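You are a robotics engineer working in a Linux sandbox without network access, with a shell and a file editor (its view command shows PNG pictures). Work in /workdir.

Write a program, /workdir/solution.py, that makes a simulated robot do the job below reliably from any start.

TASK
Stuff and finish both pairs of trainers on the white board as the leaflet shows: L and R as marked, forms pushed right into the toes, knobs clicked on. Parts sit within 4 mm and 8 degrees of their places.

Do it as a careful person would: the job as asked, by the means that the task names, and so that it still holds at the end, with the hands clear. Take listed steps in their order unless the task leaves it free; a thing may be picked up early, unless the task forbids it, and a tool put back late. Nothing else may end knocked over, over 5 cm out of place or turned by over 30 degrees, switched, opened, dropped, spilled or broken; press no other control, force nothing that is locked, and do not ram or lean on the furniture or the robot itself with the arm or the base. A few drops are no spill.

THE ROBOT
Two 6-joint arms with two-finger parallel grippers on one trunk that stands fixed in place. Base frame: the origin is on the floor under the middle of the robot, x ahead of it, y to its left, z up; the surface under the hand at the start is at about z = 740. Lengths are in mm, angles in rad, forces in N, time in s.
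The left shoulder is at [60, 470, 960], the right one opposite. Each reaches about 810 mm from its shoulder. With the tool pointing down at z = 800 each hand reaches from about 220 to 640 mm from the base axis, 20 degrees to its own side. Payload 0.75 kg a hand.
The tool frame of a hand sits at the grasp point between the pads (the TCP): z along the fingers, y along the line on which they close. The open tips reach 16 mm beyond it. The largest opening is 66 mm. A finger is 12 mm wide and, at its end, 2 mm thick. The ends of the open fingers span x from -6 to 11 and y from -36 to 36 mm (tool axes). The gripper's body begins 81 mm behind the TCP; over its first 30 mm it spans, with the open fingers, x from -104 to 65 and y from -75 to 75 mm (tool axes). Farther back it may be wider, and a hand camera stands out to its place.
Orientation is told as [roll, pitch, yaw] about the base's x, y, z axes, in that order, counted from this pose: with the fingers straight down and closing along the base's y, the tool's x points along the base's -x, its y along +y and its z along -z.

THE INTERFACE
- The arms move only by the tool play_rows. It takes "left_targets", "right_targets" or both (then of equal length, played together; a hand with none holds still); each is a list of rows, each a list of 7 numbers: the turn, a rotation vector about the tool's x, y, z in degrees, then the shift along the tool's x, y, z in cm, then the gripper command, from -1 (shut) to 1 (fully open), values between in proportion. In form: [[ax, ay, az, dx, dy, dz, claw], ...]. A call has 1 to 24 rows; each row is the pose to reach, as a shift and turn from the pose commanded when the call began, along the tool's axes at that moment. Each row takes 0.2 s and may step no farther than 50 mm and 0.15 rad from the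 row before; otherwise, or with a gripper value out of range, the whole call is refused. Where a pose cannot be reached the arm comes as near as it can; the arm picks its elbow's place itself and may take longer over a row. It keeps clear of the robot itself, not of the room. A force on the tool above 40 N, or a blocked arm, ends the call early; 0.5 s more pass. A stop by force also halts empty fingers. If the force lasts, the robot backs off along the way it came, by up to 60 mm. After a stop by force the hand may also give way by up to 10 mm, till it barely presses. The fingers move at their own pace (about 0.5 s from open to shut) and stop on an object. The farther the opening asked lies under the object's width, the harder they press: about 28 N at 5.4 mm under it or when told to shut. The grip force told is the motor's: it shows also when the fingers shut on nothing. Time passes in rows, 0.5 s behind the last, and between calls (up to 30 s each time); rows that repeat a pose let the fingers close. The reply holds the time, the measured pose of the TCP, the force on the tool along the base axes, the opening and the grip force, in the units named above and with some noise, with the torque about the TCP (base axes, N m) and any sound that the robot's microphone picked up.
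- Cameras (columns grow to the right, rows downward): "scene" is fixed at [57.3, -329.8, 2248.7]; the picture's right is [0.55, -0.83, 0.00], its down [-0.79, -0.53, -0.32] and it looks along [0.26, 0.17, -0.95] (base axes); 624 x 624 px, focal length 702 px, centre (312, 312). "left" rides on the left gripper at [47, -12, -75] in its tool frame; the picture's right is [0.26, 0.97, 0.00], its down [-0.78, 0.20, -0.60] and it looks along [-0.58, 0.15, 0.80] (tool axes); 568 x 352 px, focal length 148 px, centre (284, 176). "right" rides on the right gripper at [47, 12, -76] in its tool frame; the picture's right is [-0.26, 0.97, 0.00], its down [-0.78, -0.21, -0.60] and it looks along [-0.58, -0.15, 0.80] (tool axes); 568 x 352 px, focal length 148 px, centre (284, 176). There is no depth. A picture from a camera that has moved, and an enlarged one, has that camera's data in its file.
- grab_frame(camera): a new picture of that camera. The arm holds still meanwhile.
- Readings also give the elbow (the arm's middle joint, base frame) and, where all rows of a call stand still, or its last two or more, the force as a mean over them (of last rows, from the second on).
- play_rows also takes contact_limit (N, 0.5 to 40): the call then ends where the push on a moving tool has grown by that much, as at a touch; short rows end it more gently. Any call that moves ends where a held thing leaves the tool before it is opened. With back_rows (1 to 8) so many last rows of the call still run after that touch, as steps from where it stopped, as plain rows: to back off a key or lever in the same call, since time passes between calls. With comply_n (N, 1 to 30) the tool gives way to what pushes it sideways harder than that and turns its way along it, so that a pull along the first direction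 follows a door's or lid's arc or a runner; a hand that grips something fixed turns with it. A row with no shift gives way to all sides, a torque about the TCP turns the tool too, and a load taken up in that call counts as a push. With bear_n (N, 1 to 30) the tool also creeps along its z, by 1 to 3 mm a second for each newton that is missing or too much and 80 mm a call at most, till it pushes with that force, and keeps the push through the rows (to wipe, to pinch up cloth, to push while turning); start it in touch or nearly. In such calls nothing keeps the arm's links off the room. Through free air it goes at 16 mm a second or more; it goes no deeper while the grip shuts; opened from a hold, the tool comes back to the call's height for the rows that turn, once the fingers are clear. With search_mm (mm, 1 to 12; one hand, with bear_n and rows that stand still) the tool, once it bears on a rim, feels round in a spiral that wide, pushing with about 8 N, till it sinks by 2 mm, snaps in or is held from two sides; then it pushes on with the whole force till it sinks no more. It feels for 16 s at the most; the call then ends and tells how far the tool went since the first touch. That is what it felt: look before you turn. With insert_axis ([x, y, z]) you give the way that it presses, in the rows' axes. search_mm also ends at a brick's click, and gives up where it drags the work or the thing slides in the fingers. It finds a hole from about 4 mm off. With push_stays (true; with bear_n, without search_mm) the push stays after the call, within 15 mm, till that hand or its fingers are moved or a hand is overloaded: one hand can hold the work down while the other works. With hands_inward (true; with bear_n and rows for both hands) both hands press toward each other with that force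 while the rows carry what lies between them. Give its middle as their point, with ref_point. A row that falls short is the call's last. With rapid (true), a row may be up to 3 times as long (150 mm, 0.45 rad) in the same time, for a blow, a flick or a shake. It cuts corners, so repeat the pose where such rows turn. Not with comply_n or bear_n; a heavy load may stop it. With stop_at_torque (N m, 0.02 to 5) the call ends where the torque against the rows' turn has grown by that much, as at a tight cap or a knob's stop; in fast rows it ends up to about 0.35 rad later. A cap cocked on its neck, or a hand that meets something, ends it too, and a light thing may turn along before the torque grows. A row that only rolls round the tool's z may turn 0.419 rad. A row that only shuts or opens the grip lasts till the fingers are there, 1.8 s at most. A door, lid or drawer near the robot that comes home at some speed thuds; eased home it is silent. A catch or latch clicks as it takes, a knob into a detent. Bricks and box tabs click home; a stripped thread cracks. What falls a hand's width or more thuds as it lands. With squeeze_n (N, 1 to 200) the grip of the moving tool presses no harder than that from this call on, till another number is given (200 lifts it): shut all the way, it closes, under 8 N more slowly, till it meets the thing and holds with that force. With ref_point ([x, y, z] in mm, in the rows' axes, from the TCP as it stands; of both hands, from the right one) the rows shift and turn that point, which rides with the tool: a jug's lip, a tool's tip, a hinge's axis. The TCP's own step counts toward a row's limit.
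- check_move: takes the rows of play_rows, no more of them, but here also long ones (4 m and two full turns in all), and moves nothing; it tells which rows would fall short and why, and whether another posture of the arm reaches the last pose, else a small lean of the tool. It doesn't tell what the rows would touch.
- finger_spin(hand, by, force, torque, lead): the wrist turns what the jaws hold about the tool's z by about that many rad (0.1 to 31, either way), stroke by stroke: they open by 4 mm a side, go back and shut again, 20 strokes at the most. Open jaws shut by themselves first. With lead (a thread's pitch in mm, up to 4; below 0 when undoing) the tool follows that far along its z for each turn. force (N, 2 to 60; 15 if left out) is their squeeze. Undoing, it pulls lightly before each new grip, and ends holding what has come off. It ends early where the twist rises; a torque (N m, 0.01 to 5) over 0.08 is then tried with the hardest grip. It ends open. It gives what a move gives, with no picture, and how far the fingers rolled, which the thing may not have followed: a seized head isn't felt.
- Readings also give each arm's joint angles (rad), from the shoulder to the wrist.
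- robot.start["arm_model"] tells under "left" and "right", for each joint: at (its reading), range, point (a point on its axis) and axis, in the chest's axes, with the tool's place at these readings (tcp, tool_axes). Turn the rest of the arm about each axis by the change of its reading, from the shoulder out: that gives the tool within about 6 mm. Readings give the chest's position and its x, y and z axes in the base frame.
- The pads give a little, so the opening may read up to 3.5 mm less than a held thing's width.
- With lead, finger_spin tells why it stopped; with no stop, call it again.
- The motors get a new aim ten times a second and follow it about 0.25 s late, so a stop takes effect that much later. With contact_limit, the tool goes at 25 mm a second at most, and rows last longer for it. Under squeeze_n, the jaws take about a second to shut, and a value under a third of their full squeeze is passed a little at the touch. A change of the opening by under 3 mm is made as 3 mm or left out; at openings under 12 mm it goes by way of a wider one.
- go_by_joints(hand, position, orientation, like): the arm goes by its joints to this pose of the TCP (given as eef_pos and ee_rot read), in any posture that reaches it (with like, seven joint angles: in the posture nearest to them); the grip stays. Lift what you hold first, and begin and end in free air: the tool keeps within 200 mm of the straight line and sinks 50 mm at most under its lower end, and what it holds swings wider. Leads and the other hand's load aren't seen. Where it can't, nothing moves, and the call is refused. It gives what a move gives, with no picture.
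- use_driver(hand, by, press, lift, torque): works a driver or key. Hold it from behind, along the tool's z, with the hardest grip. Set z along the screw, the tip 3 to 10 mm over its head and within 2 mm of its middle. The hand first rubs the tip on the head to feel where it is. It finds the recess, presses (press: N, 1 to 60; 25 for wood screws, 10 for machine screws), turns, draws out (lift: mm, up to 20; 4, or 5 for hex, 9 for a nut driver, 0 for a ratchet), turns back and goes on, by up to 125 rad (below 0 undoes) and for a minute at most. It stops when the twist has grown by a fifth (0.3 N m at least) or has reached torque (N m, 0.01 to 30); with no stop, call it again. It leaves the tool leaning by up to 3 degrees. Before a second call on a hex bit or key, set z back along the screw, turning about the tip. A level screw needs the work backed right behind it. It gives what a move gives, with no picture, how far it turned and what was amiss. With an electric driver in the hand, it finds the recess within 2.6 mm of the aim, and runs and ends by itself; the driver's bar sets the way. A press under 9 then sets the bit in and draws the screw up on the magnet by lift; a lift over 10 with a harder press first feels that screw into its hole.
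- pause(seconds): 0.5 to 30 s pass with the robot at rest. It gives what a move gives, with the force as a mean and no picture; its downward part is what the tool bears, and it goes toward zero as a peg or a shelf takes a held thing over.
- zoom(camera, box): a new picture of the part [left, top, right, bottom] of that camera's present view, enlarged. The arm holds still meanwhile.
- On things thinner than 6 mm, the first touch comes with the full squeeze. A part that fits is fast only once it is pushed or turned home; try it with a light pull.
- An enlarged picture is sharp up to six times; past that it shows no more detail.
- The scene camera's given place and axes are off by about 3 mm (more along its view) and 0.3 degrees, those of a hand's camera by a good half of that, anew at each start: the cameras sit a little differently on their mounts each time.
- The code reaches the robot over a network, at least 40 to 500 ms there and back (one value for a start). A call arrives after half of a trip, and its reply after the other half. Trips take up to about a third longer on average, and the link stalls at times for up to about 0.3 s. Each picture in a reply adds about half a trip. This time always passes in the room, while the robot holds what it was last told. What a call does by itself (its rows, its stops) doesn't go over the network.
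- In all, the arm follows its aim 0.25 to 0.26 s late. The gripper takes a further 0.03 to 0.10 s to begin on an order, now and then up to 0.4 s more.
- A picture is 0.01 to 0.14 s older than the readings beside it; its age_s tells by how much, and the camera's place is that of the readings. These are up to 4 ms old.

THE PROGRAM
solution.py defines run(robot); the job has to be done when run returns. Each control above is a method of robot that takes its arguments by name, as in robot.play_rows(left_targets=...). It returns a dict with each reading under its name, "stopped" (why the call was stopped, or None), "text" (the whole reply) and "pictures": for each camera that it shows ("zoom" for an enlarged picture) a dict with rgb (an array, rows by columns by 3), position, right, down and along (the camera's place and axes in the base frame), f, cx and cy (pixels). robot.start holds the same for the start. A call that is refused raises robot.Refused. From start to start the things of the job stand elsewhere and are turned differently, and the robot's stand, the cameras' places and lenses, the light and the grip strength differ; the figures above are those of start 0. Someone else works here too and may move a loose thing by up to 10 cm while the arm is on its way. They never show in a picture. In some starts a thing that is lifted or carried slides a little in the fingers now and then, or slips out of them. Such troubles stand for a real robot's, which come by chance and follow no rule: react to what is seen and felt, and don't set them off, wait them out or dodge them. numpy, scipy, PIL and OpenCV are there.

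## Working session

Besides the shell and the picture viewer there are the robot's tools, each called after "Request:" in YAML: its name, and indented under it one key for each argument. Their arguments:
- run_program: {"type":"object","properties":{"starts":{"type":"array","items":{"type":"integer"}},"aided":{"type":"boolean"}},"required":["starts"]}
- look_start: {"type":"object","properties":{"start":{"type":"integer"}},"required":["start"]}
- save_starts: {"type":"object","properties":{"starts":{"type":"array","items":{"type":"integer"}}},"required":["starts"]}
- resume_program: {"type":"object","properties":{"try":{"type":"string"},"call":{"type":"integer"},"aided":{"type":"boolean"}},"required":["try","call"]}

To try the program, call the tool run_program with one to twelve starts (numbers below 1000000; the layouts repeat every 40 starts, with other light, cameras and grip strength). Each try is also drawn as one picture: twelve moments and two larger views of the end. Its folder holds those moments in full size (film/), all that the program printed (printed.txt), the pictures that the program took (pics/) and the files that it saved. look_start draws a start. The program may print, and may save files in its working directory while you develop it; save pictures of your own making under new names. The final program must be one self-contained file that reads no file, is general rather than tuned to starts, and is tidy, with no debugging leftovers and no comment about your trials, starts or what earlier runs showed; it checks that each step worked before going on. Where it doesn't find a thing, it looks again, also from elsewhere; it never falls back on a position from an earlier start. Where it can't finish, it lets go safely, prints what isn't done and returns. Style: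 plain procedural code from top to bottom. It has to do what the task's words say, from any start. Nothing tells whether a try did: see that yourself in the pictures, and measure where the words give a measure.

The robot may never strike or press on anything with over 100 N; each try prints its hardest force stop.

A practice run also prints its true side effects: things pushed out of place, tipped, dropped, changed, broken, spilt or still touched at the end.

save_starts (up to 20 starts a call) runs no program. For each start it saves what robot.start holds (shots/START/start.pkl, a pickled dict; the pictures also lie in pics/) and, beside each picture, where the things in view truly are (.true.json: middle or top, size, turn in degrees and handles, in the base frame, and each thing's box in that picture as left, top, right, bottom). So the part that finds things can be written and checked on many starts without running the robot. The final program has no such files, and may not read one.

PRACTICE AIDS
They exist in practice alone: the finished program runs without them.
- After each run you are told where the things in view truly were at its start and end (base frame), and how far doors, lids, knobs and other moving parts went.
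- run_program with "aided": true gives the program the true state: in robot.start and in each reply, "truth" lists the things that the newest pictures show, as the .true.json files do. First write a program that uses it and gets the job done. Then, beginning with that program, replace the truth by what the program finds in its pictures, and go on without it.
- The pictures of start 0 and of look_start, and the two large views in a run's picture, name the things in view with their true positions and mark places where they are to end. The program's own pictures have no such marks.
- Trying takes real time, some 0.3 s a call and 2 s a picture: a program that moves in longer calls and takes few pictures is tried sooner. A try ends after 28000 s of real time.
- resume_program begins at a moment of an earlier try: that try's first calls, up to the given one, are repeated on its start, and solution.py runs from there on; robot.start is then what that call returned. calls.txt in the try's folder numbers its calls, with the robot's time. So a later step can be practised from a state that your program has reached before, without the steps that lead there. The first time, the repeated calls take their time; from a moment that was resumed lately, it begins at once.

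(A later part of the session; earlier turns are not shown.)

```bash
cd /workdir && cat build.sh j.sh k.sh n.sh lg.sh; cat dev_tail.py; cat exp/job.py; cat inc.py
```

```text
#!/bin/bash
# ./build.sh exp/NAME.py -> solution.py (development build);  ./build.sh -> final build
cd /workdir
if [ -n "$1" ]; then cat src/*.py dev_tail.py "$1" > solution.py; else cat src/*.py > solution.py; fi
python3 -m py_compile solution.py && wc -l solution.py
#!/bin/bash
# ./j.sh [STOP] [RUN STEP] : development build of the whole job
cd /workdir
if [ -n "$2" ]; then R="('$2', $3)"; grep "CHECKPOINT $(printf %02d $3) " runs/$2/log.txt; else R=None; fi
(echo "RESUME = $R; STOP = ${1:-99}; FORCE_AIDED = True"; cat exp/job.py) > /tmp/e.py; ./build.sh /tmp/e.py
#!/bin/bash
# ./k.sh NAME RUN STEP : job harness + exp/NAME.py (defines trial()) from a checkpoint
cd /workdir
grep "CHECKPOINT $(printf %02d $3) " runs/$2/log.txt
(echo "RESUME = ('$2', $3); STOP = 99; FORCE_AIDED = True"; cat exp/job.py exp/$1.py) > /tmp/e.py; ./build.sh /tmp/e.py
#!/bin/bash
# ./n.sh NAME : job harness + exp/NAME.py (defines trial()) from the start
cd /workdir
(echo "RESUME = None; STOP = 99; FORCE_AIDED = True"; cat exp/job.py exp/$1.py) > /tmp/e.py; ./build.sh /tmp/e.py
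#!/bin/bash
# ./lg.sh [START] : log of the newest run
r=$(ls -d /workdir/runs/*_start${1:-*} | tail -1); grep -v CHECKPOINT $r/log.txt | sed 's/truth-me/t-m/; s/  */ /g; s/\. /./g' | cut -c1-${W:-190}


# ================================================================ DEV ONLY
import pickle, time, traceback, os, glob
np.set_printoptions(precision=2, suppress=True, linewidth=180)
_LOG = open('log.txt', 'w'); _print = print
def log(*a):
    _print('[%d]' % getattr(S.robot, 'n', 0), *a, file=_LOG); _LOG.flush()
def show(T):
    return '(%.1f %.1f %.1f | %s)' % (*T[:3, 3], np.round(Rotation.from_matrix(T[:3, :3]).as_euler('xyz', degrees=True), 1))
def diff(A, B):
    return 'dp %s dr %s' % (np.round(A[:3, 3] - B[:3, 3], 1), np.round(rotvec(A @ inv(B)) / DEG, 1))
class Counter:
    def __init__(self, robot, n=0):
        self.r, self.n, self.start, self.Refused, self.truth, self.clock = robot, n, robot.start, robot.Refused, robot.start.get('truth'), 0
        self.last = robot.start
    def __getattr__(self, name):
        f = getattr(self.r, name)
        def call(**k):
            self.n += 1
            out = f(**k)
            if out.get('truth'): self.truth = out['truth']
            self.clock = out.get('clock', self.clock); self.last = out if 'left_ft_force' in out else self.last
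            return out
        return call
def checkpoint(name):
    d = {k: v for k, v in vars(S).items() if k not in ('robot', 'whole')}; d['whole'] = {n: SimpleNamespace(**{**vars(v), 'rgb': None, 'channels': None, 'free': None}) for n, v in S.whole.items()}
    pickle.dump((S.robot.n, d), open('ck_%s.pkl' % name, 'wb'))
    log('CHECKPOINT', name, 'call', S.robot.n, 'clock', S.robot.clock)
def restore(robot, path):
    n, d = pickle.load(open(path, 'rb'))
    vars(S).update(d); S.robot = Counter(robot, n)
    for a in S.arm.values(): a.load = getattr(a, 'load', 0)
KEPT = []
def keep(view, tag=''):
    v = {k: x for k, x in vars(view).items() if k not in ('channels', 'rgb', 'blurred')}
    v['rgb'] = np.clip(view.rgb, 0, 255).astype(np.uint8); v['tag'] = tag; v['call'] = S.robot.n; v['truth'] = S.robot.truth
    pickle.dump(v, open('v%04d_%s.pkl' % (S.robot.n, tag), 'wb'))
    return view
def true_pose(t):
    return flat(*t['centre'][:2], (t['yaw'] + 90) * DEG, t['foot_top_z'][0])
def truths(name):
    return [t for t in S.robot.truth if t['name'].endswith(name)]
def run(robot):
    try:
        experiment(robot)
    except BaseException:
        _print(traceback.format_exc(), file=_LOG); _LOG.flush()
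        _print(traceback.format_exc()[-300:])

# full job with logging; RESUME = (run, checkpoint) continues from a checkpoint
def nearest_truth(kind, p):
    name = {'shoe': 'trainer'}.get(kind, kind)
    ts = truths(name) if S.robot.truth else []
    return min(ts, key=lambda t: norm(np.array(t['centre']) - p)) if ts else None
MID = dict(shoe=47, form=16, knob=5.75, ring=7, card=37.5, stand=9)
def vs_truth(kind, T):
    p = apply(T, [0, 0, MID[kind]]); t = nearest_truth(kind, p)
    if t is None: return ''
    c = np.array(t['centre']) + OFF
    yaw = wrap(heading(T) - (t['yaw'] + 90) * DEG) / DEG
    if kind == 'card': yaw = (yaw + 90) % 180 - 90
    return 'truth-me %s' % np.round(c - p, 1) + (' yaw %.1f' % -yaw if kind in ('shoe', 'form', 'card') else '') + ' tilt %d/%d' % (t['tilt'], np.arccos(min(1, T[2, 2])) / DEG)
def rel(T):
    D = inv(S.board) @ T
    return '(%.1f %.1f %.1f @%.1f)' % (*D[:3, 3], heading(D) / DEG)
OFF = np.zeros(3)
def wrapped(name, after=None, before=None):
    f = globals()[name]
    def g(*a, **k):
        if before: before(*a)
        out = f(*a, **k)
        if after: after(out, *a)
        return out
    g.__name__ = name
    globals()[name] = g
LAST = {}; MOVES = open('moves.pkl', 'wb')
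def in_shoe(shoe):
    if not S.robot.truth: return ''
    s = nearest_truth('shoe', shoe.pose[:3, 3] + [0, 0, 47]); f = nearest_truth('form', apply(shoe.pose, [10, 0, 35]))
    if s is None: return ''
    out = 'shoe %s tilt %d' % (rel(shift(*OFF) @ true_pose(s)), s['tilt'])
    if f is not None:
        c = apply(inv(true_pose(s)), f['centre'])
        if norm(c) < 120 and abs(c[1]) < 40: c[1] += {'L': -0.7, 'R': 0.7}[shoe.side]; out += ' form %s yaw %.0f tilt %d' % (np.round(c, 1), wrap((f['yaw'] - s['yaw']) * DEG) / DEG, f['tilt'])
    return out
def peek(hand, tag):
    if AIDED: keep(look(hand, box_corners(where(hand), (-50, -55, -10), (50, 55, 60))), tag)
def set_off():
    global OFF
    d = [apply(t.pose, [0, 0, MID[t.kind]]) - nearest_truth(t.kind, t.pose[:3, 3])['centre'] for t in S.things if t.kind in ('knob', 'ring', 'form')] if S.robot.truth else []
    if d and not hasattr(S, 'off'): S.off = np.r_[np.median(d, 0)[:2], 0]
    OFF = getattr(S, 'off', OFF)
def instrument():
    wrapped('fingers_into', lambda o, *a: LAST.update(hand=o[0]))
    wrapped('fingertip', lambda p, hand, shoe: LAST.setdefault('tips', []).append('%.0f,%.0f,%.0f' % tuple(p)))
    wrapped('push_form', lambda o, b: log('  pushed', o, ' '.join(LAST.pop('tips', []))))
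    wrapped('look', lambda v, *a: LAST.update(view=v))
    wrapped('align', lambda f, *a: LAST.update(al=f))
    def after_depth(d, v, shoe):
        v.thing = pickle.loads(pickle.dumps(shoe)); keep(v, 'arch'); log('  RESULT seen', d and round(d, 1), '%d/%d' % (LAST['al'].met, LAST['al'].shown), in_shoe(shoe))
    wrapped('form_depth', after_depth)
    wrapped('look_over_table', lambda v: keep(v, 'table'))
    wrapped('refine', lambda f, *a: LAST.update(fit=f))
    wrapped('calibrate', lambda o, h: log('cal', h, len(S.arm[h].sightings), np.round([norm((true_tool(h, q) @ true_seat(h))[:3, 3] - seen[:3, 3]) for q, seen, w in S.arm[h].sightings], 1)))
    def after_survey(o):
        if AIDED: look('scene'); set_off()
        log('survey', all_found(), rel(np.eye(4)), ' '.join(name_of(t).replace(' ', '_') + rel(t.pose) for t in S.things) if not all_found() else '', 'off', OFF)
    wrapped('survey', after_survey)
    wrapped('look_from_above', lambda v, spot: (log('lookout', spot, v is not None), v is not None and keep(v, 'lookout')))
    def after_sight(ok, hand, thing, *a):
        v, f = LAST['view'], LAST['fit']; v.thing = pickle.loads(pickle.dumps(thing)); v.before = LAST['pose']; v.board = S.board; keep(v, 'sight_' + thing.kind)
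        log('  sight', name_of(thing), ok, '%d/%d' % (f.met, f.shown), rel(thing.pose), 'moved %s' % np.round((thing.pose - LAST['pose'])[:2, 3], 1), vs_truth(thing.kind, thing.pose))
    wrapped('sight', after_sight, lambda hand, thing, *a: LAST.update(pose=thing.pose))
    wrapped('go_over', before=lambda leg: log(' leg', name_of(leg.thing), 'cost %.1f' % leg.cost, [(h[0], int(k), rel(T)) for h, k, T in leg.legs]))
    def held(leg, tag):
        peek(leg.hand, tag); log('  ' + tag, 'width', S.arm[leg.hand].width, 'q', S.arm[leg.hand].q, vs_truth(leg.thing.kind, where(leg.hand) @ inv(leg.grip)) if AIDED else '')
    wrapped('fetch', lambda o, leg: held(leg, 'held'))
    wrapped('seek', lambda T, leg, a, b: (log('  seek aside', np.round((T - b @ leg.grip)[:2, 3], 1), 'lag %.1f' % (where(leg.hand) - T)[2, 3]), held(leg, 'in')))
    wrapped('let_go', before=lambda leg, T, away: log('  let go', diff(where(leg.hand), T @ leg.grip), S.arm[leg.hand].width))
    wrapped('drag_form', lambda o, b: log('  dragged', ' '.join(LAST.pop('tips', [])), in_shoe(shoe_of(b))))
    wrapped('plan_fingers', lambda o, *a: log('  fingers', '%.1f' % o[0], o[1], o[3]))
    def after_tip(p, hand, shoe):
        peek(hand, 'tip'); log('  tip', np.round(p, 1), in_shoe(shoe))
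    wrapped('come_down', lambda o, hand, T: LAST.update(down=T))
    wrapped('take', before=lambda leg, *a: LAST.update(leg=leg))
    def rec_before(hand, path, *a): LAST['mv'] = dict(hand=hand, q0=S.arm[hand].q.copy(), aim0=S.arm[hand].aim.copy(), path=np.array(path), load=S.arm[hand].load, who=[f.name for f in traceback.extract_stack()[-8:-2] if f.name != 'g'], call=S.robot.n, clock=S.robot.clock)
    def rec_after(o, hand, path, *a): pickle.dump(dict(LAST['mv'], q=S.arm[hand].q, aim=S.arm[hand].aim), MOVES); MOVES.flush()
    wrapped('follow', rec_after, rec_before)
    wrapped('recover', before=lambda: log('RECOVER', *[h + ' ' + diff(where(h), LAST['down']) for h in SIDE if 'down' in LAST and apart(where(h), LAST['down']) < 40]))
    global print
    print = lambda *a: (log(*a), _print(*a))
def experiment(robot):
    global AIDED
    AIDED = bool(robot.start.get('truth')) or RESUME is not None and FORCE_AIDED
    if RESUME:
        restore(robot, '/workdir/runs/%s/ck_%02d.pkl' % RESUME); first = RESUME[1]; set_off(); S.missed_at = getattr(S, 'missed_at', None)
        for t in S.things: t.deeper = getattr(t, 'deeper', 0.0)
    else:
        start_arms(Counter(robot)); start_cameras(); S.things = []; S.stuffed = set(); S.missed_at = None; first = 0
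    instrument()
    if 'trial' in globals(): return trial()
    steps = list_steps()
    for i in range(first, min(len(steps), STOP)):
        if i > first: checkpoint('%02d' % i)
        log('STEP', i, steps[i][1].__name__, steps[i][2:], 'cpu %.0f' % time.process_time())
        ok = persist(*steps[i][1:])
        if AIDED and steps[i][1].__name__ in ('put_form', 'click_knob'):
            keep(look('scene', box_corners(bay_pose(steps[i][2]), (-120, -60, 0), (120, 60, 90))), 'after'); log('  AFTER', in_shoe(shoe_of(steps[i][2])))
        if not ok:
            print('FAILED at', i, steps[i][0]); break
    park(*SIDE)
    keep(look('scene', box_corners(S.board, (-150, -220, 0), (150, 220, 90))), 'end')
    if AIDED:
        for t in known('shoe'): log('END', name_of(t), in_shoe(t))
        for t in S.robot.truth:
            if t['name'].split()[-1] in ('knob', 'ring', 'card'): log('END', t['name'], rel(shift(*OFF) @ true_pose(t)), t['tilt'])

def state(hand, shoe):
    F = np.round(S.robot.last.get(hand + '_ft_force', 0))
    peek(hand, 'tip'); t1 = S.robot.truth
    s = shift(*OFF) @ true_pose(nearest_truth('shoe', shoe.pose[:3, 3] + [0, 0, 47]))
    tg = [t for t in t1 if 'tongue' in t['name'] and norm(np.array(t['centre']) - apply(s, [2, 0, 65])) < 40]
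    return 'F %s tip %s true %s tongue %s %s' % (F, np.round(fingertip(hand, shoe), 1), np.round((inv(s) @ where(hand) @ TIP)[:3, 3], 1), [x for k, x in tg[0].items() if k in TONGUE_KEYS] if tg else '?', in_shoe(shoe))
TONGUE_KEYS = ('now',)
def inc(name):
    exec(open('/workdir/%s.py'%name).read().rsplit("\nif __name__",1)[0],globals())
```

```bash
cd /workdir && ls; cat t64.py; cat t23.py; cat off.py | head -60
```

```text
__pycache__
bak
build.sh
dev.py
dev_tail.py
ed.py
exp
exp.py
inc.py
j.sh
k.sh
kin.py
last.py
lg.sh
lib0.py
models.py
mv.py
n.sh
off.py
pics
runs
sh.py
shots
solution.py
src
start0
t1.py
t10.py
t11.py
t12.py
t2.py
t20.py
t21.py
t22.py
t23.py
t3.py
t30.py
t31.py
t32.py
t4.py
t40.py
t41.py
t42.py
t43.py
t44.py
t45.py
t46.py
t47.py
t48.py
t49.py
t5.py
t50.py
t51.py
t52.py
t53.py
t54.py
t55.py
t56.py
t57.py
t58.py
t59.py
t6.py
t60.py
t61.py
t62.py
t63.py
t64.py
t65.py
t66.py
t67.py
t68.py
t7.py
t8.py
t9.py
util.py
vis.py
w
x.sh
exec(open("/workdir/inc.py").read()); inc("t42")
exec(open('/workdir/exp/f8.py').read().split('def trial')[0])
P=lambda:card_places((0, 4, 7, 10, 12, 14), (0, 3, 6, 9, 12, 15, 18))
for s in (3,6,12,14,16,18,15):
    finish(s); S.things=[t for t in S.things if t.kind!='ring']; c=of('card')[0]; st=of('stand')[0]; T0=c.pose; print(s,S.board[:2,3],rel(c.pose))
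    for tag,M in (('small',lambda:shift(-10,35)@nudge(np.r_[0,0,22*DEG,0,0,0],T0[:3,3])@T0),('mid',lambda:S.board@flat(-185,-60,140*DEG,5)),('far',lambda:S.board@flat(-185,0,150*DEG,5))):
        c.pose=M(); st.pose=shift(z=-5)@c.pose
        leg=plan(c,P())
        print('  ',tag,leg and (leg.hand,'%.1f'%leg.cost,cstate(leg.path[-1]),joints_for(leg.hand,leg.path[-1]@leg.grip)))
"offline dry run of the planner"
exec(open('/workdir/off.py').read())
import time
L=pickle.load(open('/workdir/w/layouts.pkl','rb'))
def setup(s):
    S.board,T=L[s]; S.arm={h:SimpleNamespace(errors=np.zeros(18)) for h in SIDE}; S.things=[]; S.stuffed=set(); S.room=bare_room()
    for t in T:
        k={'trainer':'shoe'}.get(t['name'].split()[-1],t['name'].split()[-1])
        if k in('tongue','stand'): continue
        th=new_thing(k,true_pose(t),'orange' if 'orange' in t['name'] else 'black' if 'black' in t['name'] else None)
        S.things.append(th)
        if k=='card': S.things.append(new_thing('stand',shift(z=-5)@th.pose))
    sh=sorted([t for t in S.things if t.kind=='shoe'],key=lambda t:-t.pose[1,3])
    for t,side in zip(sh,'RLLR'): t.side=side
def of(kind,colour=None,side=None): return [t for t in S.things if t.kind==kind and colour in(None,t.colour) and side in(None,t.side)]
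def rel(T): 
    D=inv(S.board)@T; return '%d,%d,%d@%d'%(D[0,3],D[1,3],D[2,3],heading(D)/DEG)
from scipy.optimize import linear_sum_assignment
def choose(things,places,hosts):
    P=[[plan(t,places(h),h) for t in things] for h in hosts]
    C=np.array([[p.cost if p else 30+30*(i==0) for p in r] for i,r in enumerate(P)])
    return [things[linear_sum_assignment(C)[1][0]]]
def go(tag,things,goals,host=None):
    t=time.time(); ps=[p for p in (plan(th,goals,host) for th in things) if p]
    if not ps: out.append(tag+':FAIL'); th=things[0]; th.pose=goals[0].path[-1]; return th
    p=min(ps,key=lambda p:p.cost); p.thing.pose=p.legs[-1][2]
    gi=[i for i,g in enumerate(goals) if np.allclose(g.path[-1],p.legs[-1][2])][0]
    out.append('%s:%.1f %s'%(tag,p.cost,'>'.join(h[0]+str(k)+('(%s)'%rel(T) if VERB and i<len(p.legs)-1 else '') for i,(h,k,T) in enumerate(p.legs)))+(' g%d'%gi if tag[0] in'fcr' else '')+(' %.0fs'%(time.time()-t) if time.time()-t>4 else ''))
    return p.thing
VERB='-v' in sys.argv
if __name__=='__main__':
  for s in [int(a) for a in sys.argv[1:] if a!='-v']:
    setup(s); out=[]; t0=time.time()
    shoes=[of('shoe',c,d)[0] for c,d in(('black','L'),('black','R'),('orange','L'),('orange','R'))]
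    for i,sh in enumerate(shoes): go('s%d'%i,[sh],[from_over(bay_pose(i))])
    out.append('\n  ')
    for i,sh in enumerate(shoes):
        th=go('f%d'%i,choose(of('form'),form_places,shoes[i:]),form_places(sh),sh); S.things=[t for t in S.things if t is not th]
        a=plan_fingers(sh,STROKES); b=plan_fingers(sh,[PUSH]); out.append('[%.1f%s%s %.1f%s%s]'%(a[0],a[1][0],a[3].round().astype(int),b[0],b[1][0],b[3][1:].round().astype(int)))
    out.append('\n  ')
    for i,sh in enumerate(shoes):
        th=go('k%d'%i,choose(of('knob'),knob_places,shoes[i:]),knob_places(sh),sh); S.things=[t for t in S.things if t is not th]; sh.knob=True
    for c in PEGS: go('r'+c[0],of('ring',c),ring_places(c))
    go('c',of('card'),card_places())
    print(s,S.board[:2,3].round(),'%.0fs'%(time.time()-t0),' | '.join(out),flush=True)
"offline helper: loads the real code"
import pickle,glob,json,sys
import util
for f in sorted(glob.glob('/workdir/src/*.py')): exec(compile(open(f).read(),f,'exec'))
np.set_printoptions(precision=2,suppress=True,linewidth=200)
def getview(path):
    d=pickle.load(open(path,'rb'))
    v=make_view(dict(rgb=d['rgb'],f=d['f'],cx=d['centre'][0]+.5,cy=d['centre'][1]+.5),d['place'])
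    for k,x in d.items():
        if k!='rgb': setattr(v,k,x)
    return v
def views(run,tag='*'): return [getview(p) for p in sorted(glob.glob(f'/workdir/runs/{run}/v*_{tag}.pkl'))]
def img(v,g=0.7,mask=False):
    im=(255*(v.rgb/255)**g).astype(np.uint8)
    if mask: im[~v.free]=im[~v.free]//2+np.array([90,0,0],np.uint8)
    return im
def draw(im,v,P,col=(255,255,0),r=0,k=1):
    uv,d=pixels(v,np.asarray(P)[...,:3].reshape(-1,3))
    for (a,b),z in zip(uv,d):
        if z>5 and abs(a)<3000 and abs(b)<3000: cv2.circle(im,(int(round((a+.5)*k-.5)),int(round((b+.5)*k-.5))),r,col,-1)
    return im
def show(T):
    return '(%.1f %.1f %.1f | %s)' % (*T[:3, 3], np.round(Rotation.from_matrix(T[:3, :3]).as_euler('xyz', degrees=True), 1))
def true_pose(t):
    return flat(*t['centre'][:2], (t['yaw'] + 90) * DEG, t['foot_top_z'][0])
def loadck(run,name):
    n,d=pickle.load(open(f'/workdir/runs/{run}/ck_{name}.pkl','rb'));vars(S).update(d);return n
```

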